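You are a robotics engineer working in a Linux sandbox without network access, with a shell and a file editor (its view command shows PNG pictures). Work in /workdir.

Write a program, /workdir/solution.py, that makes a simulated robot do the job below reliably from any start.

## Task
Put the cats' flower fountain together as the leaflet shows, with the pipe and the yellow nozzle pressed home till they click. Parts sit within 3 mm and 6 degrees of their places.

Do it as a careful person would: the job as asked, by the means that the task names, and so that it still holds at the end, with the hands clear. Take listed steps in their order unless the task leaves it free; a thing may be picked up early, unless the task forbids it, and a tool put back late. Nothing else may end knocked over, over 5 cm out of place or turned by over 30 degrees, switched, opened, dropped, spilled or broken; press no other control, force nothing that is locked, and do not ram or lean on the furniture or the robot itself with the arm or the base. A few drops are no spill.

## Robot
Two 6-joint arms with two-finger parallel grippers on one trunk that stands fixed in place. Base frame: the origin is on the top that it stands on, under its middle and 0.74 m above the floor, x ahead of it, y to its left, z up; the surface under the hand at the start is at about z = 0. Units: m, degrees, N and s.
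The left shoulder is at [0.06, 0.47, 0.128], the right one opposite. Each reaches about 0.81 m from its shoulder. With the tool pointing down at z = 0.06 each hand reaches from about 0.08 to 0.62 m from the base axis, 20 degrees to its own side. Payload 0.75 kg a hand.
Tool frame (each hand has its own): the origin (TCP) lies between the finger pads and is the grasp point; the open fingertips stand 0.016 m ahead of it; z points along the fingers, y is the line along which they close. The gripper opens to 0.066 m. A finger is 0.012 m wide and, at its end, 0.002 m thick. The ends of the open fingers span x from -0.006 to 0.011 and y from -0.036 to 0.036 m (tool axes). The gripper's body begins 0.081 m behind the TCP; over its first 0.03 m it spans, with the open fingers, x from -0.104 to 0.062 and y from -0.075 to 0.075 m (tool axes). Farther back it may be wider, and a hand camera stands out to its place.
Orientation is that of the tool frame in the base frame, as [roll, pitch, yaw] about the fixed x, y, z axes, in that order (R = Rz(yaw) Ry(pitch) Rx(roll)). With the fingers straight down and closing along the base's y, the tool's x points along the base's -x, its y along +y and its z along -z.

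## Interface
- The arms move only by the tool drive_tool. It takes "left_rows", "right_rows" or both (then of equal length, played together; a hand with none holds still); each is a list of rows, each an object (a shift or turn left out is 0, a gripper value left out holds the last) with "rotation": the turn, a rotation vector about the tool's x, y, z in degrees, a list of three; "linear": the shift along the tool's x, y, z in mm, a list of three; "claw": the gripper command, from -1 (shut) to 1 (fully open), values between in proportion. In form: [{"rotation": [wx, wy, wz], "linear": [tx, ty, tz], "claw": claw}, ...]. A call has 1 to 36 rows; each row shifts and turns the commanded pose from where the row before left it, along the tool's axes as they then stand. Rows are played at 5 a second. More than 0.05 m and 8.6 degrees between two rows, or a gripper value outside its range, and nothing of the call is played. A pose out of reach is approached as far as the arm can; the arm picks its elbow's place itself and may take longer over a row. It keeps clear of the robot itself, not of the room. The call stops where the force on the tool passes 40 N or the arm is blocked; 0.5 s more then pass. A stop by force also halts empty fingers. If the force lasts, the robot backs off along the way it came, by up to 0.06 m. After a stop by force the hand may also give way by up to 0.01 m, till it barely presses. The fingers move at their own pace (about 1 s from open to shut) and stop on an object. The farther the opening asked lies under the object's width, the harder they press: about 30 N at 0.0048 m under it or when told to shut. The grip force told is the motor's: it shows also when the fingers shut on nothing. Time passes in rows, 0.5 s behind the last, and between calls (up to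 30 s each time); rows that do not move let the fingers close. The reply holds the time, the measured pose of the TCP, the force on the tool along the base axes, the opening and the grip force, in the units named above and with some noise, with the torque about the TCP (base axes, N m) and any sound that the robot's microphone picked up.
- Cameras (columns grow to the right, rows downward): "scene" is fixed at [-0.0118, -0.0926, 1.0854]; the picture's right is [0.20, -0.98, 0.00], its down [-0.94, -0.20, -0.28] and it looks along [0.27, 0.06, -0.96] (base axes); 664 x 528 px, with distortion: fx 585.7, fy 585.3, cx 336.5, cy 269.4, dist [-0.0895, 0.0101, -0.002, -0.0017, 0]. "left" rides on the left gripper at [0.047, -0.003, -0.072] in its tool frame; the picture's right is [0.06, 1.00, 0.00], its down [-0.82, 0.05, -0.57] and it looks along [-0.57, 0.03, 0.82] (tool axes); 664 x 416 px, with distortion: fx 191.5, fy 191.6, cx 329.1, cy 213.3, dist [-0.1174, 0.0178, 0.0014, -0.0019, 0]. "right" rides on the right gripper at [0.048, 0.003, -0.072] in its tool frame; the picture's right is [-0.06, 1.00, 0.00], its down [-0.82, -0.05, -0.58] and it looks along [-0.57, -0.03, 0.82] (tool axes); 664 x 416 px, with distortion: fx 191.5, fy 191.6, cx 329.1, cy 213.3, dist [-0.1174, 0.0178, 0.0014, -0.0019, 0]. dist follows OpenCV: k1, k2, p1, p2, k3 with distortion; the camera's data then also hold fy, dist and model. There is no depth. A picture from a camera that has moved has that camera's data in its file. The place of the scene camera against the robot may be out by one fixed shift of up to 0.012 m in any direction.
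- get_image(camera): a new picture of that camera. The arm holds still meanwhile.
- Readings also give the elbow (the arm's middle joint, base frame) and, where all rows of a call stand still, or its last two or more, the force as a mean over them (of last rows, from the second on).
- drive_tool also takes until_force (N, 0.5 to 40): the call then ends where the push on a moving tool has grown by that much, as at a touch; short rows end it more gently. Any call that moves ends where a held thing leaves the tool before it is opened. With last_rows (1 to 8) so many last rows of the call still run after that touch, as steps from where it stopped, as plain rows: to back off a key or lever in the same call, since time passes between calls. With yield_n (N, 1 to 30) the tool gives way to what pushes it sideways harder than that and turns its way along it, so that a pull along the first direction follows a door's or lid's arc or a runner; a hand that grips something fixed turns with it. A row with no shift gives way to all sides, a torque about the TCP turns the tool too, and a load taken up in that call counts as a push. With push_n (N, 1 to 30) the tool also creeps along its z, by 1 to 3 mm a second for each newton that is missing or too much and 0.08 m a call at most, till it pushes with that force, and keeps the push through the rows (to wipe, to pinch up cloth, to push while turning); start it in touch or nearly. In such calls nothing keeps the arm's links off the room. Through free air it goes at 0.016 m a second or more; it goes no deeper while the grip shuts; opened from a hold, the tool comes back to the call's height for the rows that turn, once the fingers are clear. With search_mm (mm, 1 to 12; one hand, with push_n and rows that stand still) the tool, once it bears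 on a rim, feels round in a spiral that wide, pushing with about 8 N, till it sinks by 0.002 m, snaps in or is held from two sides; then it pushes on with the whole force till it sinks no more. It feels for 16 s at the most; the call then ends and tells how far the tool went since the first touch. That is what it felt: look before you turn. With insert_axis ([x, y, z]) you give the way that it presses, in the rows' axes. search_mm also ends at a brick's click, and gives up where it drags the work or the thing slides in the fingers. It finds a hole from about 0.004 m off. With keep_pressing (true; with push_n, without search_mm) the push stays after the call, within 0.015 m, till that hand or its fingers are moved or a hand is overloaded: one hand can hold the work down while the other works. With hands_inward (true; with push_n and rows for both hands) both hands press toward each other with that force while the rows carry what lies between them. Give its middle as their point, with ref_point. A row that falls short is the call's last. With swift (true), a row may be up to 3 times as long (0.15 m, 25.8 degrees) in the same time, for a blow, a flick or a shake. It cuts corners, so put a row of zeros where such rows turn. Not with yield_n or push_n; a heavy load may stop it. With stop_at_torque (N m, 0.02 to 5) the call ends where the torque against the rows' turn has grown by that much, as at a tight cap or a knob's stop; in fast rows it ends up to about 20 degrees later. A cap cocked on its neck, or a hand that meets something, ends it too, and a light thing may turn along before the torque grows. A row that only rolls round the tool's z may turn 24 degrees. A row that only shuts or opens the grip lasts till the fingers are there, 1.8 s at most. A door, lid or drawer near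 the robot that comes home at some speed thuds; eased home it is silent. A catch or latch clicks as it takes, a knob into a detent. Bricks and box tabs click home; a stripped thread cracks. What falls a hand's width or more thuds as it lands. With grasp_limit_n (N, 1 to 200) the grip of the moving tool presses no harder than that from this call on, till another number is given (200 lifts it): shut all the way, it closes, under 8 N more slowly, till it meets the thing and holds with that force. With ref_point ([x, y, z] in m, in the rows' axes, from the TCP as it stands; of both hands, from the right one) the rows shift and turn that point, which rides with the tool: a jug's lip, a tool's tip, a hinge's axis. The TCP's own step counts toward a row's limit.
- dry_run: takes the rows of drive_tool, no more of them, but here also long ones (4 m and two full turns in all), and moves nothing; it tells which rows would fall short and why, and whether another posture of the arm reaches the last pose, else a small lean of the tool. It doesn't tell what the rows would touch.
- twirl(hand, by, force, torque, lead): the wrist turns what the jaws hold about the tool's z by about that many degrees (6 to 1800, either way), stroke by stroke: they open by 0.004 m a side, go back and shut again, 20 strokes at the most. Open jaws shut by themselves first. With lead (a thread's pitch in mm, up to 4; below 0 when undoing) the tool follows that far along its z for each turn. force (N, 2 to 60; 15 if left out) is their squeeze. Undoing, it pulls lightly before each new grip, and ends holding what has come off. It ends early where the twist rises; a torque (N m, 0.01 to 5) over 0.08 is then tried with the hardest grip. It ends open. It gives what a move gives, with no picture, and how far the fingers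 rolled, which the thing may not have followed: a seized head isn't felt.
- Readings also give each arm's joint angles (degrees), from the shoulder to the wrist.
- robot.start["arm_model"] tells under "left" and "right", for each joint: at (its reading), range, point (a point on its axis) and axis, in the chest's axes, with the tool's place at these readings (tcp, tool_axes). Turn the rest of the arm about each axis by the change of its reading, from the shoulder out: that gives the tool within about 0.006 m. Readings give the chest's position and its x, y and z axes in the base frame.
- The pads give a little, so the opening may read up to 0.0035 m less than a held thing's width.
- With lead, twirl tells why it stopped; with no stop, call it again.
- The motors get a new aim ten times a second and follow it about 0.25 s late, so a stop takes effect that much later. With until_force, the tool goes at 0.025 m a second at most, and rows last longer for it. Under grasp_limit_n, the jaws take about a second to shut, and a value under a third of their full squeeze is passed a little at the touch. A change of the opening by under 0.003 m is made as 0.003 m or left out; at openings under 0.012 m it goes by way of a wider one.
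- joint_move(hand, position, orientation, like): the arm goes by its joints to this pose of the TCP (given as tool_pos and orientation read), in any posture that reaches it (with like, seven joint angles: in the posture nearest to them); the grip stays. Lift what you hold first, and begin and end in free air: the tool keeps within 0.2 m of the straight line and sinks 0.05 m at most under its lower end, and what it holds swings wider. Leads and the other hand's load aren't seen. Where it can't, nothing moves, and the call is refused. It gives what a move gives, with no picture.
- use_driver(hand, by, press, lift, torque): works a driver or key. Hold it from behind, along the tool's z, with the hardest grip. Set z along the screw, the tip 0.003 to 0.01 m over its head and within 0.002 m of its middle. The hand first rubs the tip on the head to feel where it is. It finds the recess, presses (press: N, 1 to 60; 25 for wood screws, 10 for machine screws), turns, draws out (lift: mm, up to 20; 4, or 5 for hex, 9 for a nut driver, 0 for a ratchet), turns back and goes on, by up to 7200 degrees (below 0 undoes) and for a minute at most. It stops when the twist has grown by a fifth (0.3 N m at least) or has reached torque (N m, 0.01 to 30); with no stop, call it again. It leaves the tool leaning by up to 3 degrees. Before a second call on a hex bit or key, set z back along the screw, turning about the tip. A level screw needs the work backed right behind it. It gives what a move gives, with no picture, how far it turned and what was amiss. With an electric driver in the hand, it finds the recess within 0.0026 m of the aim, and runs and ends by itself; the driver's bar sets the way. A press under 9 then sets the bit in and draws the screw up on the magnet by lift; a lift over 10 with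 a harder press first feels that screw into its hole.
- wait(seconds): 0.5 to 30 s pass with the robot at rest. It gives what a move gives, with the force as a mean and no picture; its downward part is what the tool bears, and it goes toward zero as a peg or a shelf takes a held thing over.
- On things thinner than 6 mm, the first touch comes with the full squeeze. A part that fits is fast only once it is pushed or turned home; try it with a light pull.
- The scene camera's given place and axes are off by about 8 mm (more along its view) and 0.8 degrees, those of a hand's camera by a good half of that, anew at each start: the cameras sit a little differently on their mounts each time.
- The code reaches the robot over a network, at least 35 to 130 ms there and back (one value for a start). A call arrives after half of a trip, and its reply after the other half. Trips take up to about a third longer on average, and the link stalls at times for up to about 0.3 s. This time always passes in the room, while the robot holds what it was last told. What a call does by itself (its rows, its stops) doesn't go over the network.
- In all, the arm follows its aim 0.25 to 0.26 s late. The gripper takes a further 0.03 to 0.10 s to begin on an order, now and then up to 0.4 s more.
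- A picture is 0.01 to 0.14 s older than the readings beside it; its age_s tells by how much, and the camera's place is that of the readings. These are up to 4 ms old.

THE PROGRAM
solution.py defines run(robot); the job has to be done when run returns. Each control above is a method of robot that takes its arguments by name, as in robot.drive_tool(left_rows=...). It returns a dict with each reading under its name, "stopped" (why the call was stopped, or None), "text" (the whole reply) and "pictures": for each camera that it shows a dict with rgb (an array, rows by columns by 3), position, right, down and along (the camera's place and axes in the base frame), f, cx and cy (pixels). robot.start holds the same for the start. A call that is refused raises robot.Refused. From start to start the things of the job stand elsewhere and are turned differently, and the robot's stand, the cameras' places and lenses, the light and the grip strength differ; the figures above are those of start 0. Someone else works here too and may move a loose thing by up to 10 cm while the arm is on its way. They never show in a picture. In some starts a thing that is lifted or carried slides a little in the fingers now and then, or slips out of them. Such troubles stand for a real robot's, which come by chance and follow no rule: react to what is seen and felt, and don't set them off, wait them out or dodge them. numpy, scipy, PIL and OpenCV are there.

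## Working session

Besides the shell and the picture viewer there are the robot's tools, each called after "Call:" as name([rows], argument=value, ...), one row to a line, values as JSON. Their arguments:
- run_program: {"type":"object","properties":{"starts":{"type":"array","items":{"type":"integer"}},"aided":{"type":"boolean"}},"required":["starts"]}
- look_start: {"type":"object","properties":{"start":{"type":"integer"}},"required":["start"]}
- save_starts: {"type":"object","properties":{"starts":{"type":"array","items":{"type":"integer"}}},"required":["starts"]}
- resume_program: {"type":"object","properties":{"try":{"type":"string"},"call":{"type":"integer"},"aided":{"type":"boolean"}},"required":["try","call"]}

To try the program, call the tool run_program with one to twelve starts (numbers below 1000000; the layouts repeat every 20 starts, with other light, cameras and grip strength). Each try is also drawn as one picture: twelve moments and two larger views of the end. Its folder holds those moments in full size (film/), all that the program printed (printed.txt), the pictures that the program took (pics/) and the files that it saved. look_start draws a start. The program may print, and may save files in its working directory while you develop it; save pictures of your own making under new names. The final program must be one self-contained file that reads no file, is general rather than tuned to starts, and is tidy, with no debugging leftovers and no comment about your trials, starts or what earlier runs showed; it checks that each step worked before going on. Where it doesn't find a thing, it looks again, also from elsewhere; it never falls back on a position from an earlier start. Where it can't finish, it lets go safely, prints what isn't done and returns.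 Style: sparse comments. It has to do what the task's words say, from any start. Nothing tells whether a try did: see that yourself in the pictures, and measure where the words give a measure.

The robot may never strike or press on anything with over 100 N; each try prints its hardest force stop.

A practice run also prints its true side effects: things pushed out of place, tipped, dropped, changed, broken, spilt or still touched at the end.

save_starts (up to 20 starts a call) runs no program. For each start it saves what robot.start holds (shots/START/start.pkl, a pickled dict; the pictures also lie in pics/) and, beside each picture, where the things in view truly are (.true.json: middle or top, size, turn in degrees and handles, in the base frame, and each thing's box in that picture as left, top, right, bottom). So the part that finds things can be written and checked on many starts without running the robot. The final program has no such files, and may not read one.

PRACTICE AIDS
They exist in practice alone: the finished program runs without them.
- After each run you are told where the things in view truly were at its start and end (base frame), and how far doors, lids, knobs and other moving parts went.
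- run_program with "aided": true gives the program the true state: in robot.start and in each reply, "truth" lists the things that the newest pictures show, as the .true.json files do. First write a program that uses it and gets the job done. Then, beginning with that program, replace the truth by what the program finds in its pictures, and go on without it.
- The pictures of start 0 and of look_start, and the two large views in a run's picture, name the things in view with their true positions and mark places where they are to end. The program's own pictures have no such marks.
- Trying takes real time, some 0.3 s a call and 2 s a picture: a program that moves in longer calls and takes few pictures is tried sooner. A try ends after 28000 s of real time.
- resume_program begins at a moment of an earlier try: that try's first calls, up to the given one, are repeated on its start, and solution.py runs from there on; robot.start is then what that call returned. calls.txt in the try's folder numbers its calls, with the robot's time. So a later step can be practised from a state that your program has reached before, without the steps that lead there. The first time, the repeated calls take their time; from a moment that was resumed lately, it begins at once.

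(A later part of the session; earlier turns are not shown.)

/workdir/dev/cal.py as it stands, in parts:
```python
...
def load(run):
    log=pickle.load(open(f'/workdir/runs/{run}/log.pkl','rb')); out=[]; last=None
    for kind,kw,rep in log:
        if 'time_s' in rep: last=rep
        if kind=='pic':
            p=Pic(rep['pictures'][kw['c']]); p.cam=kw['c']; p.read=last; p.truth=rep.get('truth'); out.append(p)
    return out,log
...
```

View /workdir/runs/042_start241/film.png

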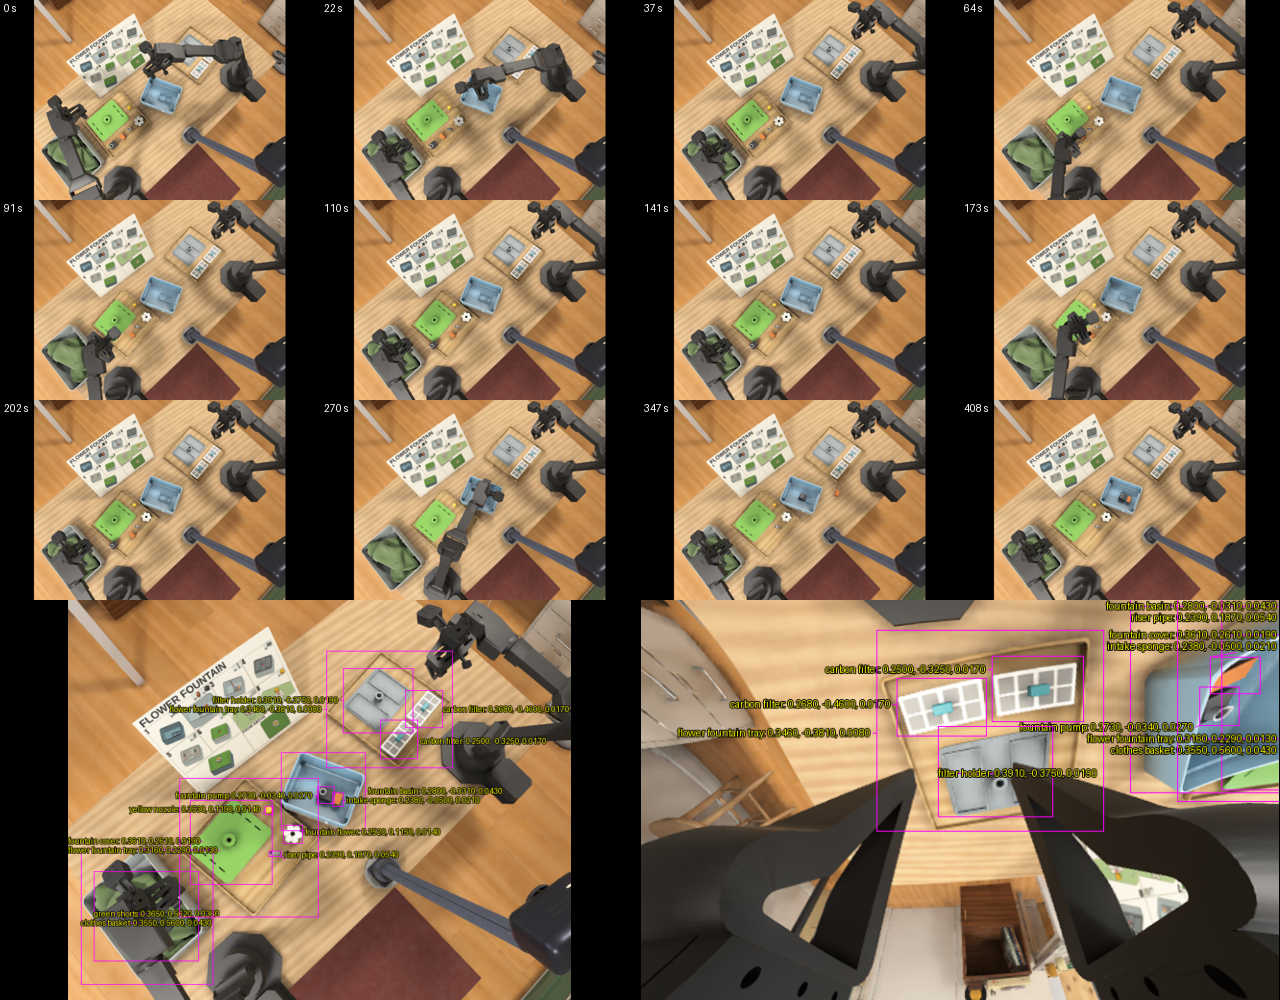

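```bash
cd /workdir && cat dev/moved.py; cat dev/wrap.py | head -120
```

```text
import pickle,glob,sys,numpy as np
# jumps of things between consecutive truths while not held
for f in sorted(glob.glob('/workdir/runs/%s/log.pkl'%sys.argv[1])):
    try: L=pickle.load(open(f,'rb'))
    except Exception: continue
    last={}; out=[]; T=W=[]
    for i,(k,kw,r) in enumerate(L):
        if 'left_tool_pos' in r: T=[np.array(r[h+'_tool_pos']) for h in('left','right')]; W=[r[h+'_grasp_force'] for h in('left','right')]
        for n in list(last):
            if any(w>3 and np.linalg.norm(t-last[n][0])<0.06 for t,w in zip(T,W)): last[n]=(last[n][0]*np.nan,0)
        th=r.get('truth') or []
        if k!='get_image': continue
        for t in th:
            n=t['name']
            if n in('flower fountain tray','carbon filter') or 'fountain' not in n and n not in('intake sponge','filter holder','riser pipe','yellow nozzle'): continue
            c=np.array(t['centre'])
            if n in last and np.isnan(last[n][0][0]): continue
            if n in last and np.linalg.norm(c-last[n][0])>0.008: out.append((i+1,n,(last[n][0]*1000).astype(int).tolist(),(c*1000).astype(int).tolist(),'yaw',last[n][1],t['yaw']))
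            last[n]=(c,t['yaw'])
    if out: print(f.split('/')[-2],out)


# ================================================================ DEV WRAPPER
import pickle, io, time, base64, traceback, zlib
np.set_printoptions(precision=1, suppress=True, linewidth=250, floatmode='fixed', sign=' ')
NAMES={'fountain basin':'basin','fountain pump':'pump','intake sponge':'sponge','filter holder':'holder','carbon filter':'filter','fountain cover':'cover','fountain flower':'flower','riser pipe':'pipe','yellow nozzle':'nozzle','flower fountain tray':'tray'}
class D: pass
D.log=[]; D.n=0; D.truth={}; D.t=0; D.out=None; D.npic=0; D.job=None; D.tic=time.process_time()
def say(*a):
    D.out.write(' '.join(str(x) for x in a)+'\n'); D.out.flush()
class Proxy:
    def __init__(s, r): s.r=r; s.start=r.start; s.Refused=r.Refused
    def __getattr__(s, k):
        def f(**kw):
            D.n+=1
            try: rep=getattr(s.r,k)(**kw)
            except s.Refused as e:
                say('#%d REFUSED'%D.n,k,e); raise
            D.log.append((k,kw,{a:b for a,b in rep.items() if a!='pictures'}|({'pictures':{c:{x:y for x,y in p.items() if x!='rgb'} for c,p in rep['pictures'].items()}} if 'pictures' in rep else {})))
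            if 'time_s' in rep: D.t=rep['time_s']
            if k=='get_image' and rep.get('truth'): D.truth=rep['truth']
            if k!='get_image':
                h='left' if 'left_rows' in kw or kw.get('hand')=='left' else 'right'
                ex={a:b for a,b in rep.items() if a not in ('text','truth','pictures','time_s','stopped') and not a.startswith(('left','right','chest'))}
                say('#%d t%.1f'%(D.n,D.t),h[0],len(kw.get(h+'_rows',[])),'grip' if 'grasp_limit_n' in kw else 'feel' if 'search_mm' in kw else {a:b for a,b in kw.items() if 'rows' not in a} or '',np.array(rep[h+'_tool_pos'])*1000,'F',np.array(rep[h+'_force']),'w%.1f'%(rep[h+'_width']*1000),rep['stopped'] or '', 'HEARD '+str(rep['heard']) if 'heard' in rep else '')
            return rep
        return f
def true_of(part):
    th=D.truth if isinstance(D.truth,list) else D.truth.get('things',[])
    c=[t for t in th if NAMES.get(t['name'])==part.name]
    if not c: return None
    m=carry(part.world,part.shape.middle)
    return min(c,key=lambda t:norm(np.array(t['centre'])*1000-m))
def err(part):
    t=true_of(part)
    if t is None: return ''
    e=carry(part.world,part.shape.middle)-np.array(t['centre'])*1000
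    return '(%.1f %.1f %.1f y%.1f t%.0f/%s)'%(*e,wrap(yaw_of(part.world)-t['yaw'],part.shape.period) if part.shape.period else 0,tilt_of(part.world),t['tilt'])
def dumps(job):
    class P(pickle.Pickler):
        def persistent_id(s,o):
            if isinstance(o,Proxy): return ('robot','')
            if isinstance(o,type) and globals().get(o.__name__) is o: return ('cls',o.__name__)
            if isinstance(o,Shape): return ('shape',[k for k,v in SHAPES.items() if v is o][0])
    b=io.BytesIO(); P(b).dump(job); return b.getvalue()
def loads(b,robot):
    class U(pickle.Unpickler):
        def persistent_load(s,i): return robot if i[0]=='robot' else globals()[i[1]] if i[0]=='cls' else SHAPES[i[1]]
    return U(io.BytesIO(b)).load()
def brief(a):
    return 'pic' if isinstance(a,Picture) else a.name if hasattr(a,'name') else 'g(%d,%d,%d%s)'%(a.height,a.yaw,a.lean,'' if a.depth==8 else ',d%d'%a.depth) if isinstance(a,Grasp) else '%s/%.0f'%(a[:3,3],yaw_of(a)) if isinstance(a,np.ndarray) and a.ndim==2 else '[%s]'%','.join(map(brief,a)) if isinstance(a,(list,tuple)) else '%.1f'%a if isinstance(a,float) else str(a)
def traced(cls,name,check=False):
    if not hasattr(cls,name): return
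    f=getattr(cls,name)
    def g(s,*a,**k):
        say('==',name,*map(brief,a[:1] if name=='confirm' else a),'call',D.n)
        if check: open('ck_%d_%s.pkl'%(D.n,name),'wb').write(dumps((s,a,D.n)))
        try: r=f(s,*a,**k)
        except Trouble as e:
            say('== TROUBLE in',name,e); raise
        if r is not None and not isinstance(r,(Picture,list)): say('==',name,'->',brief(r))
        return r
    g.__name__=name
    setattr(cls,name,g)
for n_ in 'press_again search fetch release set_down seated find_fountain orient align confirm'.split(): traced(Job,n_)
for n_ in 'advance put insert recover push'.split(): traced(Job,n_,True)
traced(Planner,'plan')
_stroke=Arm.stroke
def stroke(s,goal,*a):
    _stroke(s,goal,*a); say('   miss',(s.tool.world@s.load.T-goal@s.load.T)[:3,3])
Arm.stroke=stroke
_doubt=Eyes.doubt
def doubt(s,p,part,fit):
    f=_doubt(s,p,part,fit); p.all[part]=f; f.doubted='' if f is fit else '*%.2f'%fit.quality; return f
Eyes.doubt=doubt
_turned=Eyes.turned
def turned(s,p,part):
    v=_turned(s,p,part); say('   vote',part.name,'%.0f'%v); return v
Eyes.turned=turned
_shoot,_fit,_look,_find=Eyes.shoot,Eyes.fit,Eyes.look,Eyes.find
def shoot(s,camera):
    p=_shoot(s,camera); p.all={}; p.n=D.n; return p
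def fit(s,picture,part,*a,**k):
    f=_fit(s,picture,part,*a,**k)
    if f: picture.all[part]=f
    return f
def draw(p,tag=''):
    im=cv2.resize(p.rgb[...,::-1].clip(0,255).astype(np.uint8),None,fx=2,fy=2,interpolation=cv2.INTER_CUBIC)
    for f in p.all.values():
        if f.count:
            for u,m in zip(p.project(carry(f.pose,f.edges[:,:3])),f.met): cv2.circle(im,tuple((((u+.5)*2-.5)*16).astype(int)),14,(255,0,255) if m>.3 else (0,0,255),-1,cv2.LINE_AA,4)
    cv2.imwrite('o%04d.jpg'%p.n,im if not p.camera.arm else im[:560,164:1164],[cv2.IMWRITE_JPEG_QUALITY,88])
def look(s,camera,*w,**k):
    open('s%04d.pkl'%(D.n+1),'wb').write(zlib.compress(dumps((s,camera,w)),1))
    p=_look(s,camera,*w,**k)
    say('#%d'%p.n,camera.name.upper(),*['%s%s%.2f/%d/%.1f%s%s'%(pt.name[:3],':' if pt in p.seen else '!',f.quality,f.count,f.surprise,getattr(f,'doubted',''),err(pt) if pt in w or pt.name in('basin','pipe') else '') for pt,f in p.all.items()])
    draw(p); return p
def find(s,p,part,*a,**k):
    f=_find(s,p,part,*a,**k)
    say('   find',part.name,p.camera.name,f and '%.2f/%d'%(f.merit,f.count),part.known and (brief(part.world),err(part)))
    if f: p.all[part]=f; draw(p)
    return f
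Eyes.shoot,Eyes.fit,Eyes.look,Eyes.find=shoot,fit,look,find
_guess,_judge=Eyes.guess,Eyes.judge
def what(part,T): return '%s u%s'%(carry(T,part.shape.middle).round().astype(int),T[2,:3])
def guess(s,p,part,lost):
    g=_guess(s,p,part,lost); t=true_of(part)
    say('   guess',p.camera.name,*['%.2f%s'%(m,what(part,T)) for m,T in g[:3]],'TRUE',t and (t['centre'],t['tilt'])); return g
def judge(s,part,views,T):
    m,U=_judge(s,part,views,T); say('   judge %.2f'%m,what(part,U)); return m,U
Eyes.guess,Eyes.judge=guess,judge
_astray=Job.astray
def astray(s,part):
    r=_astray(s,part); T=inv(s.seat(part))@part.world; say('   astray',part.name,r,T[:3,3],'tilt %.1f'%tilt_of(T),'basin',err(s.basin),'cover',(inv(s.basin.world)@s.cover.world)[:3,3]); return r
Job.astray=astray
DROPS={}; FORCE=[]
_follow,_hold=Arm.follow,Job.hold
def hold(s,arm,part,grasp):
    _hold(s,arm,part,grasp); D.fall=None
    if D.rng.random()<DROPS.get(part.name,0) and not part.dropped: D.fall=D.rng.uniform(20,130) if D.rng.random()<.7 else D.rng.uniform(0.1,1)**0.7*(norm((part.world-s.seat(part))[:2,3])+230)
```

```bash
cd /workdir && cat src/p3_arm.py src/p5_plan.py
```

```text
# ---------------------------------------------------------------- arms

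class Joints(Frame):
    """The joints of an arm. Its errors are six offsets and the sag of the middle four."""

    def __init__(self, belief, start, name):
        model, chest = start['arm_model'][name], np.array(start['chest position']) * 1000
        used = [0, 1, 3, 4, 5, 6]
        self.zero, self.limits = np.array(model['at'])[used] * DEG, np.array(model['range'])[used] * DEG
        self.points, self.axes = np.array(model['point'])[used] * 1000 + chest, np.array(model['axis'])[used]
        self.axes /= norm(self.axes, axis=1)[:, None]
        self.tool = pose(Rotation.from_matrix(np.transpose(model['tool_axes'])).as_matrix(),
                         np.array(model['tcp']) * 1000 + chest)
        self.shoulder, self.wrist = self.points[1], carry(inv(self.tool), self.points[4])
        self.upper, self.fore = self.points[2] - self.shoulder, self.points[4] - self.points[2]
        self.error = np.array([0, 0, 0, 0, 0, 0, -0.4, -1, 0, 0]) * DEG
        self.q = self.zero
        base = Frame(belief, None, ONE, spread(4, 4, 0.35, 0.35))
        super().__init__(belief, base, self.tool, np.array([1, 1, 2, 2.5, 2.5, 2.5, 0.6, 0.8, 0.5, 0.5]) * DEG)

    def forward(self, q):
        """The tool's pose, and the twist of each joint."""
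        T, twists = ONE, np.zeros((6, 6))
        for k, (point, axis) in enumerate(zip(self.points, self.axes)):
            twists[3:, k] = T[:3, :3] @ axis
            twists[:3, k] = skew(carry(T, point)) @ twists[3:, k]
            R = spin(axis * (q[k] - self.zero[k]))
            T = T @ pose(R, point - R @ point)
        return T @ self.tool, twists

    def inverse(self, T):
        """The joint angles with the elbow up and the wrist bent down, and how near to a limit they are."""
        axes, q = self.axes, np.zeros(6)
        target = carry(T, self.wrist) - self.shoulder
        a, b = norm(self.upper), norm(self.fore)
        bend = np.arccos(np.clip((target @ target - a * a - b * b) / (2 * a * b), -1, 0.9999))
        q[2] = bend - angle_about(axes[2], self.upper, self.fore)
        q[0] = angle_about(axes[0], skew(axes[1]) @ Z, target)
        R = spin(axes[0] * q[0])
        q[1] = angle_about(axes[1], self.upper + spin(axes[2] * q[2]) @ self.fore, R.T @ target)
        R = (R @ spin(axes[1] * (q[1] + q[2]))).T @ T[:3, :3] @ self.tool[:3, :3].T
        fore, last = self.fore / b, axes[5] * np.sign(axes[5] @ self.tool[:3, 2])
        q[4] = np.arccos(np.clip(fore @ R @ last, -1, 1)) - angle_about(axes[4], fore, last)
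        q[3] = angle_about(axes[3], spin(axes[4] * q[4]) @ last, R @ last)
        R = (spin(axes[3] * q[3]) @ spin(axes[4] * q[4])).T @ R
        q[5] = angle_about(axes[5], self.tool[:3, 0], R @ self.tool[:3, 0])
        q = wrap(q + self.zero, 2 * np.pi)
        room = np.minimum(q - self.limits[:, 0], self.limits[:, 1] - q).min()
        return q, min(room, bend - 12 * DEG, q[4] - 12 * DEG, 100 * DEG - abs(q[3])) / DEG

    def bent(self, q):
        T, twists = self.forward(q)
        lever = (twists[:3] + skew(T[:3, 3]).T @ twists[3:])[2] / 400
        spring = np.hstack([np.eye(6), np.diag(lever)[:, 1:5]])
        T, twists = self.forward(q + spring @ self.error)
        return T, twists @ spring

    def set(self, q):
        self.q = q
        self.T, self.twists = self.bent(q)

    def correct(self, change):
        self.error = self.error + change
        self.set(self.q)

    def locate(self):
        W, J = self.parent.locate()
        J[:, self.slot] += adjoint(W) @ self.twists
        return W @ self.T, J


def between(A, B, t):
    change = as_twist(inv(A) @ B)
    return pose(A[:3, :3] @ spin(change[3:] * t), A[:3, 3] + t * (B[:3, 3] - A[:3, 3]))


def row(A, B):
    change = as_twist(inv(A) @ B)
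    return {'linear': change[:3].tolist(), 'rotation': (change[3:] / DEG).tolist()}


class Arm:
    PLAY = np.array([0.3, 0.55, 0.5, 0.1, 0.1, 0.3]) * DEG
    STIFFNESS = np.array([250, 250, 300, 75, 75, 30]) * 1000.0
    DRIFT = spread(0.35, 0.35, 0.1, 0.1)

    def __init__(self, robot, belief, name, on_reply):
        self.robot, self.name, self.on_reply = robot, name, on_reply
        self.joints = Joints(belief, robot.start, name)
        self.tool = Frame(belief, self.joints, ONE, self.DRIFT)
        self.side = np.sign(self.joints.shoulder[1])
        self.read(robot.start)
        self.aim, self.bias = self.joints.q, np.zeros(6)
        self.mount = inv(self.reading) @ Picture(robot.start['pictures'][name]).pose
        self.camera = Frame(belief, self.tool, self.mount, spread(3.5, 3.5, 0.4, 0.4))
        self.camera.name, self.camera.arm = name, self
        self.load = None

    def read(self, reply):
        get = lambda key: np.array(reply[f'{self.name}_{key}'])
        self.width, self.force = float(get('width')) * 1000, get('force')
        self.now_at(pose(Rotation.from_euler('xyz', get('orientation'), degrees=True).as_matrix(),
                         get('tool_pos') * 1000))

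    def now_at(self, reading):
        """Takes a reading; what the arm's model leaves unexplained changes as it moves."""
        before, self.reading = self.joints.T, reading
        self.joints.set(self.joints.inverse(reading)[0])
        keep = np.exp(-apart(before, self.joints.T) / 150)
        P, slot = self.tool.belief.P, self.tool.slot
        P[slot] *= keep
        P[:, slot] *= keep
        self.tool.T = as_pose(keep * as_twist(self.tool.T))
        self.tool.loosen(self.DRIFT * np.sqrt(1 - keep ** 2))

    def doubt(self):
        self.joints.loosen(np.full(10, 0.25 * DEG))
        self.camera.loosen(spread(0.5, 0.5, 0.1, 0.1))
        self.tool.loosen(spread(1, 1, 0.3, 0.3))

    def angles(self, goal):
        """The joint readings at which the tool truly has this pose, and their room to the limits."""
        goal = inv(self.joints.parent.world) @ goal @ inv(self.tool.T)
        reading = goal @ inv(self.joints.T) @ self.reading
        for _ in range(3):
            q, room = self.joints.inverse(reading)
            reading = goal @ inv(self.joints.bent(q)[0]) @ self.joints.forward(q)[0]
        return self.joints.inverse(reading)

    def links(self, tool, q):
        joints = self.joints
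        change = (q - joints.zero)[:, None] * joints.axes
        elbow = joints.shoulder + spin(change[0]) @ spin(change[1]) @ joints.upper
        corners = [joints.shoulder, elbow, carry(tool, joints.wrist), carry(tool, -125 * Z)]
        return np.linspace(corners[:-1], corners[1:], 8).reshape(-1, 3)

    def balls(self, tool=None, q=None):
        """Centres and radii of balls that cover the hand and the arm."""
        tool, q = (self.tool.world, self.joints.q) if tool is None else (tool, q)
        hand, links = hand_points(self.width), self.links(tool, q)
        radii = np.interp(hand[:, 2], (-80, 16), (13, 2.5))
        return np.vstack([carry(tool, hand), links]), np.concatenate([radii, np.full(len(links), 45)])

    def lowest(self, tool):
        hand = carry(tool, hand_points(self.width))[:, 2].min()
        return min(hand, self.load.shape.lowest(tool @ self.load.T)) if self.load else hand

    def drive(self, rows, **options):
        for first in range(0, len(rows), 36):
            reply = self.robot.drive_tool(**{self.name + '_rows': rows[first:first + 36]}, **options)
            self.on_reply(reply)
            if 'out of reach' in reply['text']:
                reply = dict(reply, stopped='out of reach')
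            if reply['stopped']:
                self.aim = self.joints.q
                break
        return reply

    def steer(self, aims):
        """Gives the motors these joint angles as their aims, one after the other."""
        rows, before = [], self.joints.forward(self.aim)[0]
        for self.aim in aims:
            after = self.joints.forward(self.aim)[0]
            change = as_twist(inv(before) @ after)
            count = int(max(norm(change[:3]) / 45, norm(change[3:]) / (8.3 * DEG))) + 1
            poses = [between(before, after, k / count) for k in range(count + 1)]
            rows += [row(a, b) for a, b in zip(poses, poses[1:])]
            before = after
        return self.drive(rows + [{}, {}])

    def follow(self, path, touching=False, gain=None):
        """Moves through joint angles, leading each joint by its friction's play."""
        start = here = self.joints.q
        slack, aims = np.zeros(6), []
        for q in path:
            moving = abs(q - here) > 0.04 * DEG
            slack = np.where(moving, np.sign(q - here) * self.PLAY, slack)
            here = np.where(moving, q, here)
            aims.append(here + slack + self.bias)
        reply = self.steer(aims)
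        if not reply['stopped'] and not touching:
            # Near its own body the robot holds the hand back without a word.
            if apart(self.joints.forward(here)[0], self.reading) > 28 and self.force[2] < 12:
                self.aim = self.joints.q + self.bias
                return dict(reply, stopped='held back')
            gain = gain or np.interp(abs(here - start).max() / DEG, (1, 15), (0.4, 1))
            self.bias = np.clip(self.bias + gain * (here - self.joints.q), -2 * DEG, 2 * DEG)
        return reply

    def slide(self, goal, pace=8, **options):
        """Moves the tool along a straight line, by about `pace` a row."""
        start = self.tool.world
        count = int(apart(start, goal) / pace) + 1
        return self.follow([self.angles(between(start, goal, (k + 1) / count))[0] for k in range(count)], **options)

    def stroke(self, goal, gain):
        """Draws back from a pose and comes down to it, each joint always from the same side."""
        back = self.angles(shift(z=7) @ goal)[0] + np.array([0.7, 0, 0, 0, 0, 0.8]) * DEG
        near, last = (self.angles(shift(z=height) @ goal)[0] for height in (3, 0))
        self.follow([back, back, (back + near) / 2, near, (near + last) / 2, last], gain=gain)

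    def press(self, start, enough, most=32):
        """Presses down ever harder, and keeps the tool under its pose `start` against its urge to swerve."""
        lead, first = self.bias.copy(), self.tool.world[2, 3]
        for force in range(9, 50, 3):
            T, twists = self.joints.forward(self.joints.q)
            sag = (twists[:3] + skew(T[:3, 3]).T @ twists[3:])[2] / self.STIFFNESS
            q = self.angles(shift(z=self.tool.world[2, 3] - start[2, 3]) @ start)[0]
            lead += (q - self.joints.q) * (0.2, 0, 0, 0.6, 0.6, 0.3)
            reply = self.steer([q + lead - force * sag] * 2)
            if enough() or reply['stopped'] or self.force[2] > most or first - self.tool.world[2, 3] > 12:
                break
        self.relax()

    def relax(self):
        """Stops pressing."""
        self.steer(np.linspace(self.aim, self.joints.q + self.bias, 3)[1:])

    def feel(self):
        """Feels round for a hole under the load."""
        self.drive([{}] * 5, push_n=4, search_mm=4, insert_axis=(-self.tool.world[2, :3]).tolist())
        self.aim = self.joints.q

    def settle(self, goal, within=1.0, point=np.zeros(3), tries=3):
        for _ in range(tries):
            miss = carry(self.tool.world, point) - carry(goal, point)
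            if norm(miss * (1, 1, 0.6)) < within and norm(as_twist(inv(goal) @ self.tool.world)[3:]) < within * DEG:
                break
            self.slide(goal)

    def route(self, start, goal):
        """Poses on the way: the wrist goes straight while the tool turns, and nothing dips."""
        joints = self.joints
        q0, q1 = joints.inverse(start)[0], joints.inverse(goal)[0]
        turns = (q1 - q0)[[0, 5]] @ np.sign(joints.axes[[0, 5], 2]) / DEG
        yaw = turns + wrap(yaw_of(goal @ inv(start)) - turns)
        wrists = carry(start, joints.wrist), carry(goal, joints.wrist)
        length = max(norm(wrists[1] - wrists[0]) / 32, norm(goal[:3, 3] - start[:3, 3]) / 32, abs(yaw) / 5.5,
                     norm(as_twist(inv(start) @ goal)[3:]) / (5.5 * DEG))
        poses = []
        for t in np.linspace(0, 1, int(length) + 4)[1:]:
            t = t - 0.4 * np.sin(2 * np.pi * t) / (2 * np.pi)
            T = turn(Z, t * yaw) @ between(start, turn(Z, -yaw) @ goal, t)
            T = pose(T[:3, :3], wrists[0] + t * (wrists[1] - wrists[0]) - T[:3, :3] @ joints.wrist)
            dip = (1 - t) * self.lowest(start) + t * self.lowest(goal) - self.lowest(T)
            poses.append(shift(z=max(0, dip)) @ T)
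        return poses

    def travel(self, goal):
        return self.follow([self.angles(T)[0] for T in self.route(self.tool.world, goal)])

    def grip(self, width, squeeze=200):
        self.drive([{'claw': float(np.clip(width / 33 - 1, -1, 1))}, {}, {}], grasp_limit_n=squeeze)


# ---------------------------------------------------------------- planning

DOWN = turn(Y, 180)
ROUND = range(0, 360, 15)
LEANS = (-10, 0, 10, 20, 30, 38, 45)
ALL_LEANS = sorted({*LEANS, *range(-180, 180, 15), -52, -38, 52, 142})
# The parts that click home, and how far above their places they may bear before that.
CLICKING = {'pipe': 5, 'nozzle': 11}

# Heights of the grip on the part, the best first, and its width by the hand's yaw.
GRIPS = {
    'pump': ((24,), {0: 34, 90: 40, 180: 34, 270: 40}),
    'sponge': ((26,), {0: 34, 90: 22, 180: 34, 270: 22}),
    'pipe': ((38, 52, 66, 82), dict.fromkeys(ROUND, 12)),
    'holder': ((21,), dict.fromkeys(ROUND, 27)),
    'filter': ((19.5,), {0: 27, 90: 13, 180: 27, 270: 13}),
    'cover': ((22,), dict.fromkeys(ROUND, 38)),
    'flower': ((15,), dict.fromkeys(range(0, 360, 60), 50)),
    'nozzle': ((12,), dict.fromkeys(ROUND, 21.6)),
}
# The robot's trunk and shoulders, and the room behind the work, where the leaflet stands.
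TRUNK = disc(50, (0, 900))
FIXTURES = [TRUNK, *[disc(r, (0, h), at=(68, y)) for y in (470, -470) for r, h in ((105, 90), (55, 200))],
            Block((100, 900), 0, (0, 60), at=(625, 0)), Block((100, 900), 0, (0, 280), at=(660, 0))]


class Grasp:
    """A way to hold a part; `depth` is how far the fingertips reach past the place that they grip."""

    def __init__(self, part, height, yaw, lean, depth):
        heights, widths = GRIPS[part.name]
        self.height, self.yaw, self.lean, self.depth, self.width = height, yaw, lean, depth, widths[yaw]
        self.opening, self.squeeze = min(66, self.width + 6 + depth), 8 if part.name == 'sponge' else 200
        self.sound = depth == 8 and lean in LEANS and not (part.name == 'sponge' and yaw % 180)
        self.cost = (height - heights[0]) / 12 + (8 - depth)
        self.pad = np.array([2.5, 0, 16 - depth])
        self.T = shift(z=height) @ turn(Z, yaw) @ turn(Y, -lean) @ DOWN @ shift(*-self.pad)

    def dip(self, part, place):
        """How far the hand reaches below the part."""
        hand = hand_points(self.opening)
        return part.shape.lowest(place) - (carry(place @ self.T, hand)[:, 2] + 0.09 * (hand[:, 2] - 20)).min()

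    def suits(self, part, place):
        """Whether the hand comes from above and stays over what the part lies on."""
        tool, slack = place @ self.T, 6 * (part.state == 'held' and self is part.grasp)
        return tool[2, 2] < -0.45 and abs(tool[2, 1]) < 0.4 and self.dip(part, place) < slack


class Touch:
    """A way to stand on a part's top with the lowest edge of the shut fingers."""

    opening, cost = 0, 0

    def __init__(self, part, yaw, lean):
        self.pad = np.array([3.3 + np.clip(lean / 2.5, -4.9, 4.9), 0, 16])
        self.T = shift(*2 * part.shape.middle) @ turn(Z, yaw) @ turn(Y, -lean) @ DOWN @ shift(*-self.pad)


class Planner:
    def __init__(self, arms, parts):
        self.arms, self.parts = arms, parts

    def others(self, part):
        return [other for other in self.parts if other.known and other is not part and other.state != 'held']

    def clearance(self, points, part):
        gaps = [block.distance(points).min() for block in FIXTURES] + [points[:, 2].min() + 2]
        for other in self.others(part):
            local = carry(inv(other.world), points)
            near = local[norm(local - other.shape.middle, axis=1) < other.shape.size + 15]
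            if len(near):
                gaps.append(other.shape.distance(near).min())
            if other.name == 'tray':
                # Other people's things may stand beyond it.
                y = other.world[1, 3]
                gaps.append(np.maximum(abs(y) + 168 - np.sign(y) * points[:, 1], points[:, 2] - 90).min())
        return min(gaps)

    def ceiling(self, part):
        """The height above which a load passes over everything."""
        return max([carry(other.world, other.shape.hull)[:, 2].max() for other in self.others(part)] + [105]) + 18

    def above(self, part, place, hold):
        """The tool's pose over a place, when it has the pose `hold` on the part."""
        lowest = min(part.shape.lowest(place), carry(place @ hold, hand_points(66))[:, 2].min() + 10)
        return shift(z=max(25, self.ceiling(part) - lowest)) @ place @ hold

    def cost(self, arm, part, grasp, place):
        """How awkward it is to hold the part at this place and above it."""
        tool = place @ grasp.T
        q, room = arm.angles(tool)
        if room < 3 or (room := min(room, arm.angles(self.above(part, place, grasp.T))[1])) < 3:
            return np.inf
        gap = self.clearance(carry(tool, hand_points(grasp.opening)), part)
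        if gap < 1.5 or TRUNK.distance(arm.links(tool, q)).min() < 25:
            return np.inf
        askew = (180 - tilt_of(tool)) / 25 + 20 * abs(tool[2, 1]) + abs(q[[3, 5]]) @ (0.02, 0.005) / DEG
        return max(0, 30 - room) ** 2 / 60 + max(0, 10 - gap) ** 2 / 10 + askew + grasp.cost

    @staticmethod
    def dislike(arm, part, grasp):
        return sum(25 for other, T in part.shunned if other is arm and apart(T, grasp.T) < 30)

    @staticmethod
    def grasps(part, anyhow):
        ways = itertools.product(*GRIPS[part.name], *((ALL_LEANS, (8, 5, 3)) if anyhow else (LEANS, [8])))
        grasps = {way: Grasp(part, *way) for way in ways}
        return {way: g for way, g in grasps.items() if part.shape.distance(carry(g.T, hand_points(g.opening))).min() > 0.5}

    def depots(self, part, rest):
        """Free places where a part can be put down."""
        places = (shift(x, y) @ turn(Z, yaw) @ rest
                  for x, y, yaw in itertools.product(range(150, 300, 30), range(-200, 201, 40), range(0, 360, 30)))
        free = [place for place in places if self.clearance(carry(place, part.shape.hull) + 3 * Z, part) > 4.9]
        if part.state == 'held' and rest is ONE and tilt_of(part.origin) < 3:
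            free.append(part.origin)
        return free

    def plan(self, part, seat):
        """An arm, a grasp, where to take the part, and whether that is its seat or a place to take it anew."""
        awkward = tilt_of(part.world) > 7 or part.state == 'held' and not part.grasp.sound
        for anyhow in (False, True)[bool(awkward):]:
            cost, *plan = self.cheapest(part, seat, self.grasps(part, anyhow))
            if cost < (np.inf if anyhow else 45):
                return plan
        if part.state != 'held':
            raise Trouble(f'no hand can take the {part.name} to its place')
        arm = self.arms[part is self.arms[1].load]
        part.shunned.append((arm, part.grasp.T))
        return arm, part.grasp, part.origin, False

    def cheapest(self, part, seat, grasps):
        turns = range(0, 360, part.shape.period or 15)

        def put(arm, grasp, place):
            if grasp.sound or part.name in CLICKING and abs(grasp.lean) <= 60:
                return self.cost(arm, part, grasp, place) + self.dislike(arm, part, grasp) + 10 * (not grasp.sound)
            return np.inf

        @functools.cache
        def put_square(arm, way):
            return put(arm, grasps[way], seat) if way in grasps else np.inf

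        def finish(arm, g):
            return min(put_square(arm, (g.height, (g.yaw + yaw) % 360, g.lean, g.depth)) for yaw in turns)

        if part.state == 'held':
            arm = self.arms[part is self.arms[1].load]
            part.grasp.T, picks = inv(part.T), {(arm, part.grasp): 4}
            options = [(put(arm, part.grasp, place), arm, part.grasp, place, True)
                       for place in (seat @ turn(Z, yaw) for yaw in turns)]
        else:
            picks = {(arm, g): self.cost(arm, part, g, part.world) + self.dislike(arm, part, g)
                     for g in grasps.values() if g.suits(part, part.world) for arm in self.arms}
            picks = {pick: cost for pick, cost in picks.items() if cost < np.inf}
            options = [(cost + finish(*pick), *pick, seat, True) for pick, cost in picks.items()]
        best = min(options, key=lambda option: option[0], default=(np.inf,))
        # The pipe is never stood on the table, where it would topple.
        for rest in part.shape.rests[part.name == 'pipe':]:
            firsts = [pick for pick in picks if pick[1].suits(part, rest)]
            if not firsts:
                continue
            first = min(firsts, key=picks.get)
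            if picks[first] + (8 if rest is ONE else 16) > best[0]:
                continue
            seconds = {(arm, g): finish(arm, g) for g in grasps.values() if g.suits(part, rest) for arm in self.arms}
            if rest is not ONE and part.name != 'pipe':
                righter = [other for other in part.shape.rests if other[2, 2] > rest[2, 2] + 0.1]
                for (arm, g), cost in seconds.items():
                    if any(g.suits(part, other) for other in righter):
                        seconds[arm, g] = min(cost, 20 - 40 * rest[2, 2].clip(None, 0) + g.cost)
                    seconds[arm, g] += 8
            second = min(seconds, key=seconds.get, default=None)
            detour = picks[first] + seconds.get(second, np.inf) + 8
            lift = shift(z=max(0, first[1].dip(part, rest)))
            for place in self.depots(part, rest) if detour < best[0] else []:
                cost = detour + self.cost(first[0], part, first[1], lift @ place)
                if cost < best[0]:
                    cost += self.cost(second[0], part, second[1], place)
                if cost < best[0]:
                    best = (cost, *first, lift @ place, False)
        return best

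    def presser(self, part):
        """An arm and a touch with which to press on a part."""
        picks = {(arm, touch): self.cost(arm, part, touch, part.world) + self.dislike(arm, part, touch)
                 for arm in self.arms for touch in (Touch(part, yaw, lean) for yaw in ROUND for lean in LEANS)}
        if min(picks.values()) == np.inf:
            raise Trouble(f'no hand can press on the {part.name}')
        return min(picks, key=picks.get)

    def gap(self, arm, tool, busy):
        """The gap between an arm with its tool at this pose and some balls."""
        centres, radii = arm.balls(tool, arm.angles(tool)[0])
        return (cdist(centres, busy[0]) - radii[:, None] - busy[1]).min()

    def lookout(self, arm, target, busy, slant, side=0):
        """A pose from which a hand sees the target from about this slant and side without being in the way."""
        bearing = np.arctan2(*(target - arm.joints.shoulder)[1::-1]) / DEG
        best = (np.inf, None)
        for aside, pitch, distance in itertools.product(range(-45, 46, 15), (-8, 0, 8, 16), (210, 240, 280, 330)):
            view = shift(*target) @ turn(Z, bearing + aside) @ turn(Y, -slant - pitch) @ shift(z=distance)
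            tool = view @ turn(Y, 14) @ DOWN @ shift(*-arm.mount[:3, 3])
            cost = distance / 20 + abs(aside - side) / 15 + abs(pitch) / 6
            if (cost < best[0] and tool[2, 3] > self.ceiling(None) + 20 and arm.angles(tool)[1] > 8
                    and self.gap(arm, tool, busy) > 30 and self.clearance(carry(tool, hand_points(66)), None) > 30):
                best = (cost, tool)
        return best[1]
```

```bash
cd /workdir && python3 - <<'P'
import pickle,numpy as np
L=pickle.load(open('runs/042_start241/log.pkl','rb'))
last=None
for i,(k,kw,r) in enumerate(L):
    if k!='get_image': continue
    for t in r.get('truth') or []:
        if t['name']=='flower fountain tray' and t['centre'][1]>0:
            c=(np.round(np.array(t['centre'])*1000).tolist(),t['yaw'])
            if c!=last: print(i+1,r.get('time_s'),c); last=c
P
bash dev/tr.sh 042_start241 27 50 pum,cov; cat src/p4_eyes.py
```

```text
1 None ([344.0, 264.0, 13.0], -90.0)
47 None ([316.0, 229.0, 13.0], -82.0)
#27 LEFT pum:0.85/100/0.8(-5.1 4.9 -0.9 y0.0 t0/0) cov:0.98/194/1.6
 vote pump -28
== advance pump call 27
== fetch pump call 27
== plan pump [269.8 -30.9 6.0]/-153 call 27
#28 t58.0 l 16 [256.5 351.7 157.8] F [2.3 -0.6 0.0] w66.0
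#29 t59.4 l 3 grip [256.2 351.2 157.7] F [3.8 -0.3 1.6] w47.9
#30 LEFT pum:0.93/100/0.6(-5.1 4.8 -0.7 y-0.0 t0/0) cov:0.99/98/1.8
#31 t62.4 l 9 [257.3 352.6 79.6] F [0.0 -1.8 3.5] w47.9
#32 LEFT pum:0.94/138/1.1(-5.0 4.7 -1.1 y-0.1 t0/0) cov:0.98/65/1.3
#33 t64.4 l 5 [257.0 351.3 47.9] F [0.6 0.7 3.2] w47.9
#34 LEFT pum:0.91/138/1.4(-4.9 4.6 -1.4 y-0.1 t0/0) cov:0.98/59/0.9
#35 t66.3 l 5 [258.9 351.1 36.0] F [1.3 -0.5 2.8] w47.9
#36 LEFT pum:0.88/138/1.5(-4.8 4.5 -1.4 y-0.1 t0/0) cov:0.98/54/0.7
#37 LEFT pum:0.85/138/1.2(-4.8 4.5 -1.5 y-0.0 t0/0) cov:0.98/54/0.5
#38 t68.4 l 3 grip [258.7 351.2 35.6] F [-1.0 -2.2 0.4] w33.0
#39 t70.0 l 3 grip [258.6 351.3 35.5] F [0.0 -1.0 1.3] w64.0
#40 t71.4 l 4 [261.8 349.4 56.0] F [0.6 0.0 -5.1] w64.0
#41 t72.8 l 4 [261.1 355.8 56.3] F [5.7 -4.3 -1.9] w64.0
#42 t74.5 l 3 grip [260.3 357.0 55.9] F [6.0 -4.4 -0.4] w18.8
== INJECT HANG [33.0, 4] 18.8
#43 t76.5 l 7 [260.6 356.8 83.0] F [-1.4 -0.7 -4.4] w18.8
#44 LEFT pum!0.29/88/2.5 cov:0.98/58/0.6
#45 t78.7 l 6 [259.9 359.0 154.2] F [-0.1 0.4 -4.9] w18.8
== plan pump [270.0 -31.0 6.0]/-153 call 45
== put pump left call 45
#46 t82.7 l 17 [262.3 -37.6 147.1] F [-6.7 16.2 -4.5] w18.8
#47 LEFT pum!0.29/85/6.4
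== set_down pump left [254.2 360.5 4.0]/-90 call 47
#48 t84.3 l 3 [262.5 -37.6 157.4] F [-4.7 10.8 -3.4] w18.8
#49 t85.9 l 5 [262.6 -37.6 157.3] F [-3.9 9.1 -3.2] w18.8
== set_down pump left [254.2 360.5 4.0]/-90 call 49
#50 t87.3 l 4 [263.1 -37.7 178.0] F [-6.1 14.0 -5.0] w18.8


# ---------------------------------------------------------------- looking

WORK_ZONE = np.array([(110, -600), (520, 600)])
FALL_ZONE = np.array([(-60, -650), (580, 650)])
TRAY_FLOOR = 5


class Eyes:
    def __init__(self, robot, belief, arms, parts):
        self.robot, self.belief, self.arms, self.parts = robot, belief, arms, parts
        self.scene = Frame(belief, None, Picture(robot.start['pictures']['scene']).pose, spread(7, 10, 0.7, 0.7))
        self.scene.name, self.scene.arm = 'scene', None
        self.random = np.random.default_rng(0)

    def shoot(self, camera):
        picture = Picture(self.robot.get_image(camera=camera.name)['pictures'][camera.name])
        picture.camera, picture.seen, picture.missed = camera, {}, {}
        if camera.arm:
            camera.arm.now_at(picture.pose @ inv(camera.arm.mount))
            picture.bare = picture.clear.copy()
            picture.mask_fingers(inv(camera.T), camera.arm.width)
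        return picture

    def viewer(self, picture, part):
        """A function from the part's pose before the camera to those of its edges that show."""
        camera = inv(picture.camera.world)
        others = [(other.shape, camera @ other.world) for other in self.parts if other.there and other is not part]
        balls = [arm.balls() for arm in self.arms if arm is not picture.camera.arm]
        centres, radii = carry(camera, np.vstack([b[0] for b in balls])), np.concatenate([b[1] for b in balls])

        def in_line(points, centres, radii):
            length = norm(points, axis=1, keepdims=True)
            along = points / length @ centres.T
            nearest = along.clip(0, length)
            return (centres ** 2).sum(1) - 2 * nearest * along + nearest ** 2 < radii ** 2

        def visible(T):
            edges = part.shape.edges
            edges = edges[faces(edges, T[None])[0] & picture.shows(carry(T, edges[:, :3]))]
            points, middle = carry(T, edges[:, :3]), carry(T, part.shape.middle)[None]
            near = in_line(middle, centres, radii + part.shape.size)[0]
            hidden = in_line(points, centres[near], radii[near]).any(1)
            for shape, W in others + [(part.shape, T)]:
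                if in_line(middle, carry(W, shape.middle)[None], shape.size + part.shape.size).any():
                    hidden |= shape.hides(carry(inv(W), points), inv(W)[:3, 3], -0.5 if W is T else 1.3)
            return edges[~hidden]

        return visible

    def climb(self, picture, edges, poses, blur, shake, most=120):
        """The best of many poses, bettered in ever sharper pictures. `shake` moves one by about a pixel."""
        edges = edges[faces(edges, poses[:60]).mean(0) > 0.12]
        edges = edges[self.random.permutation(len(edges))[:most]]
        scores = np.concatenate([picture.scores(edges, some, blur) for some in np.array_split(poses, len(poses) // 3000 + 1)])
        poses = poses[np.argsort(-scores)[:30]]
        while blur > 0.9:
            twists = self.random.standard_normal((len(poses), 30, 6)) @ shake.T * blur * 0.6
            twists[:, 0] = 0
            poses, blur = np.repeat(poses, 30, 0) @ as_poses(twists.reshape(-1, 6)), blur / 1.6
            scores = picture.scores(edges, poses, blur).reshape(-1, 30)
            best = np.arange(len(scores)) * 30 + scores.argmax(1)
            poses = poses[np.concatenate([np.argsort(-scores.ravel())[:10], best[np.argsort(-scores.max(1))[:20]]])]
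        return poses

    @staticmethod
    def floor(picture, shape, T):
        """The part of a fit's error that no number of edge points averages out."""
        ray = carry(T, shape.middle)
        pixel = norm(ray) / picture.focal[0]
        along = T[:3, :3].T @ ray / shape.size * 0.12 * pixel
        covariance = np.diag(np.repeat([0.1 + 0.08 * pixel, 0.15 * pixel / shape.size + 0.05 * DEG], 3) ** 2)
        covariance[:3, :3] += np.outer(along, along)
        return covariance

    def fit(self, picture, part, tries=1):
        return self.match(picture, part.shape, self.viewer(picture, part), *self.belief.expect(part, picture.camera), tries)

    def match(self, picture, shape, visible, expected, covariance, tries=1):
        """Fits a shape near where it is expected; None if too little of it would show."""
        floor, edges = self.floor(picture, shape, expected), visible(expected)
        if len(edges) < 18:
            return None
        uv = picture.project(carry(expected, edges[:, :3]))
        extent = np.sqrt(uv.var(0).sum())
        if extent < 2.5:
            return None
        root = np.linalg.cholesky(covariance + floor)
        draw = lambda count: expected @ as_poses(self.random.standard_normal((count, 6)) @ root.T * 1.2)
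        stray = np.sqrt(np.mean([(picture.project(carry(T, edges[:, :3])) - uv) ** 2 for T in draw(20)]))
        starts = [expected] if stray < 3 else []
        for k in range(tries if stray > 1 else 0):
            blur = 1.6 ** round(np.log(np.clip(min(stray / (3 + 2 * k), extent / 4), 1, 7)) / np.log(1.6))
            starts.append(self.climb(picture, edges, draw(min(int(200 * stray), 3000)), blur, root / stray)[0])
        fits = [Fit(picture, visible, start, expected, covariance + floor) for start in starts]
        fit = max(fits, key=lambda fit: fit.merit - 0.002 * fit.surprise ** 2)
        fit.floor = floor
        fit.good = fit.merit > np.interp(stray, (1.5, 5), (0.42, 0.52)) and fit.surprise < 4.8
        return fit

    def accept(self, picture, part, fit):
        self.belief.fuse(part, picture.camera, fit.pose, fit.information, fit.force, fit.floor)
        picture.seen[part] = fit

    def doubt(self, picture, part, fit):
        """Allows that the part has moved or the arm is not where it seems, if that fits clearly better."""
        before = self.belief.P.copy()
        part.unsettle()
        if part.root is not part and all(other.root is not part.root for other in picture.seen):
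            part.root.unsettle()
        if picture.camera.arm and not picture.seen and part.state != 'held':
            picture.camera.arm.doubt()
        wide = self.fit(picture, part, 3)
        if wide and wide.good and wide.merit > 0.55:
            margin = 0.05 + 0.01 * wide.surprise ** 2 if part.state in ('held', 'put') else 0.15 + 8 / (fit.count + 1)
            if wide.merit > fit.merit + (margin if fit.surprise < 4.8 else -0.02):
                return wide
        self.belief.P = before
        return fit

    def look(self, camera, *wanted):
        """Takes a picture and updates the belief by all known parts in it, the clearest first."""
        picture = self.shoot(camera)
        fits = {part: self.fit(picture, part) for part in self.parts if part.there and part.shape.colour}
        for part in sorted(filter(fits.get, fits), key=lambda part: -fits[part].merit * fits[part].count ** 0.15):
            fit = self.fit(picture, part) if picture.seen else fits[part]
            for arm in self.arms:
                if arm.load is part and arm is not camera.arm and fit and fit.merit > 0.55 and fit.surprise > 3.8:
                    arm.doubt()
                    fit = self.fit(picture, part)
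            if fit and not (fit.good and fit.quality > 0.75):
                if part in wanted and fit.count > 25 or fit.count > 100 and not fit.good and not picture.seen:
                    fit = self.doubt(picture, part, fit)
            if fit and fit.good:
                self.accept(picture, part, fit)
            elif fit and fit.count > 30 and fit.quality < 0.35:
                picture.missed[part] = fit
        return picture

    def turned(self, picture, part):
        """By how many edge points the part fits better when it is turned half round."""
        met = []
        for _ in range(2):
            fit = self.fit(picture, part)
            met.append(fit.met.sum() if fit and fit.count else 0)
            part.move(turn(Z, 180))
        return met[1] - met[0]

    def calibrate(self, arm):
        """Finds the hand camera's mount from the open fingers in its picture."""
        picture = self.shoot(arm.camera)
        picture.clear, edges = picture.bare, finger_edges(arm.width)
        expected, covariance = self.belief.expect(arm.tool, arm.camera)
        root = np.linalg.cholesky(covariance)
        poses = expected @ as_poses(self.random.standard_normal((3000, 6)) @ root.T * 1.2)
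        start = self.climb(picture, edges, poses, 1.6 ** 3, root / 8)[0]
        floor = np.diag(spread(0.2, 0.3, 0.15, 0.15) ** 2)
        fit = Fit(picture, lambda T: edges, start, expected, covariance + floor)
        if fit.quality > 0.6:
            self.belief.fuse(arm.tool, arm.camera, fit.pose, fit.information, fit.force, floor)

    def find_tray(self, picture, tray, part):
        """Looks for the rim of the tray that a part lies on."""
        camera = picture.camera.world
        twists = self.random.uniform(-1, 1, (12000, 6)) * spread(65, 0, 0, 2)
        poses = inv(camera) @ level(shift(z=-part.world[2, 3]) @ part.world) @ as_poses(twists)
        shake = np.diag([1, 1, 0, 0, 0, 1 / 200]) * camera[2, 3] / picture.focal[0]
        tray.T, tray.known = camera @ self.climb(picture, tray.shape.edges, poses, 1.6, shake, 400)[0], True

    def clues(self, picture, part, rest, lost):
        """The rays through a part's colour, for each mm that they fall, and how likely each is to hit it."""
        shape, camera = part.shape, picture.camera.world
        eye, drop = camera[:3, 3], camera[2, 3] - TRAY_FLOOR - carry(rest, shape.anchor[0] * Z)[2]
        blur = max(1, 0.4 * shape.anchor[1] * picture.focal[0] / drop)
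        like = cv2.GaussianBlur(picture.likeness(KEYS.index(shape.colour)), (0, 0), blur) * picture.clear
        v, u = np.nonzero(like[::2, ::2] > 0.3)
        if len(u) < 2:
            return None, np.zeros(1)
        rays = picture.rays(np.column_stack([u, v]) * 2.0) @ camera[:3, :3].T
        rays /= (-rays[:, 2:]).clip(0.01)
        places, zone = (eye + rays * drop)[:, :2], WORK_ZONE if lost is None else FALL_ZONE
        chance = like[2 * v, 2 * u] ** 3 * ((places > zone[0]) & (places < zone[1])).all(1)
        if lost is not None:
            chance *= 0.01 + np.exp(-0.5 * (norm(places - lost[:2], axis=1) / 80) ** 2)
        for other in self.parts:
            if other.there and other is not part and other.shape.colour:
                local = inv(other.world)
                if lost is None:
                    chance *= other.shape.distance(carry(local, np.insert(places, 2, 8, 1))) > 3
                elif other.shape.colour == shape.colour:
                    chance *= ~other.shape.hides(carry(local, eye + rays * eye[2]), carry(local, eye), 2)
        return rays, chance

    def propose(self, picture, part, rest=ONE, lost=None, count=20000):
        """A few likely poses of a part that lies like `rest`; if `lost` at some place, also askew on other things."""
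        shape, camera = part.shape, picture.camera.world
        eye, (height, size) = camera[:3, 3], shape.anchor
        rays, chance = self.clues(picture, part, rest, lost)
        if not chance.any():
            return []
        rays = rays[self.random.choice(len(rays), count, p=chance / chance.sum())]
        yaws = np.arctan2(-rays[:, 1], -rays[:, 0]) + self.random.uniform(0, shape.period if rest is ONE else 360, count) * DEG
        poses, floors = as_poses(np.outer(yaws, (0, 0, 0, 0, 0, 1))) @ rest, TRAY_FLOOR * (part.name != 'basin')
        shake = np.diag([1, 1, 0, 0, 0, bool(shape.period) / shape.size])
        if lost is not None:
            tilts = self.random.standard_normal((count, 6)) * spread(0, 0, 12, 0) * self.random.integers(0, 2, (count, 1))
            over_basin = norm((lost - self.parts[0].middle)[:2]) < 150 + shape.size
            poses, floors = as_poses(tilts) @ poses, self.random.uniform(0, 95 if over_basin else 12, count)
            shake = np.diag([1, 1, 1, 1 / shape.size, 1 / shape.size, bool(shape.period) / shape.size])
        poses[:, 2, 3] = floors - (poses[:, 2, :3] @ shape.hull.T).min(1)
        patch = height * poses[:, :3, 2]
        poses[:, :2, 3] = (eye + rays * (eye[2] - poses[:, 2, 3] - patch[:, 2])[:, None] - patch)[:, :2]
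        poses[:, :2, 3] += self.random.normal(0, 0.25 * size, (count, 2))
        pixel = (eye[2] - height) / picture.focal[0]
        blur = 1.6 ** round(np.log(np.clip(shape.size / pixel / 16, 1.6, 4)) / np.log(1.6))
        best = []
        for T in camera @ self.climb(picture, shape.edges, inv(camera) @ poses, blur, shake * pixel):
            if len(best) < 4 and all(norm(T[:3, 3] - other[:3, 3]) > 8 for other in best):
                best.append(T)
        if rest is ONE and shape.period == 360:
            return best + [T @ turn(Z, 180) for T in best]
        if rest is not ONE and not shape.period:
            return best + [T @ shift(*shape.middle) @ pose(spin(rest[2, :3] * np.pi), 0) @ shift(*-shape.middle) for T in best]
        return best

    def find(self, picture, part):
        """Looks for a part that stands as it was laid out, and adopts the best pose if it fits well."""
        sigma = spread(8, 2 * (part.name != 'basin') + 0.2, 0.1, 6 * bool(part.shape.period) + 0.1)
        best = None
        for T in self.propose(picture, part):
            part.reset(None, T, sigma)
            expected, covariance = self.belief.expect(part, picture.camera)
            floor = self.floor(picture, part.shape, expected)
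            fit = Fit(picture, self.viewer(picture, part), expected, expected, covariance + floor)
            fit.floor, fit.start = floor, T
            if best is None or fit.merit > best.merit:
                best = fit
        part.known = best is not None and best.merit > 0.5
        if part.known:
            part.reset(None, best.start, sigma)
            self.accept(picture, part, best)
        return best

    def guess(self, picture, part, lost):
        """Merits and poses of a lost part, lying on any of its sides; the best first."""
        camera, visible = picture.camera.world, self.viewer(picture, part)
        guesses = []
        for rest in part.shape.rests:
            starts = [inv(camera) @ T for T in self.propose(picture, part, rest, lost)]
            fits = [Fit(picture, visible, T, T, np.diag(spread(4, 4, 5, 5) ** 2)) for T in starts]
            guesses += [(fit.merit, camera @ fit.pose) for fit in sorted(fits, key=lambda fit: -fit.merit)[:3]]
        return sorted((guess for guess in guesses if guess[0] > 0.4), key=lambda guess: -guess[0])

    def judge(self, part, views, T):
        """How well a guess holds up in several views, and the pose that they agree on."""
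        covariance, merits = np.diag(spread(10, 10, 8, 8) ** 2), []
        for picture, camera, visible in views * 2:
            fit = self.match(picture, part.shape, visible, inv(camera) @ T, covariance)
            merits.append(fit.merit if fit else 0.35)
            if fit and fit.good:
                T = camera @ fit.pose
                covariance = np.linalg.inv(np.linalg.inv(covariance) + fit.information) + np.diag(spread(1.2, 1.2, 0.7, 0.7) ** 2)
        return np.mean(merits[len(views):]), T
```

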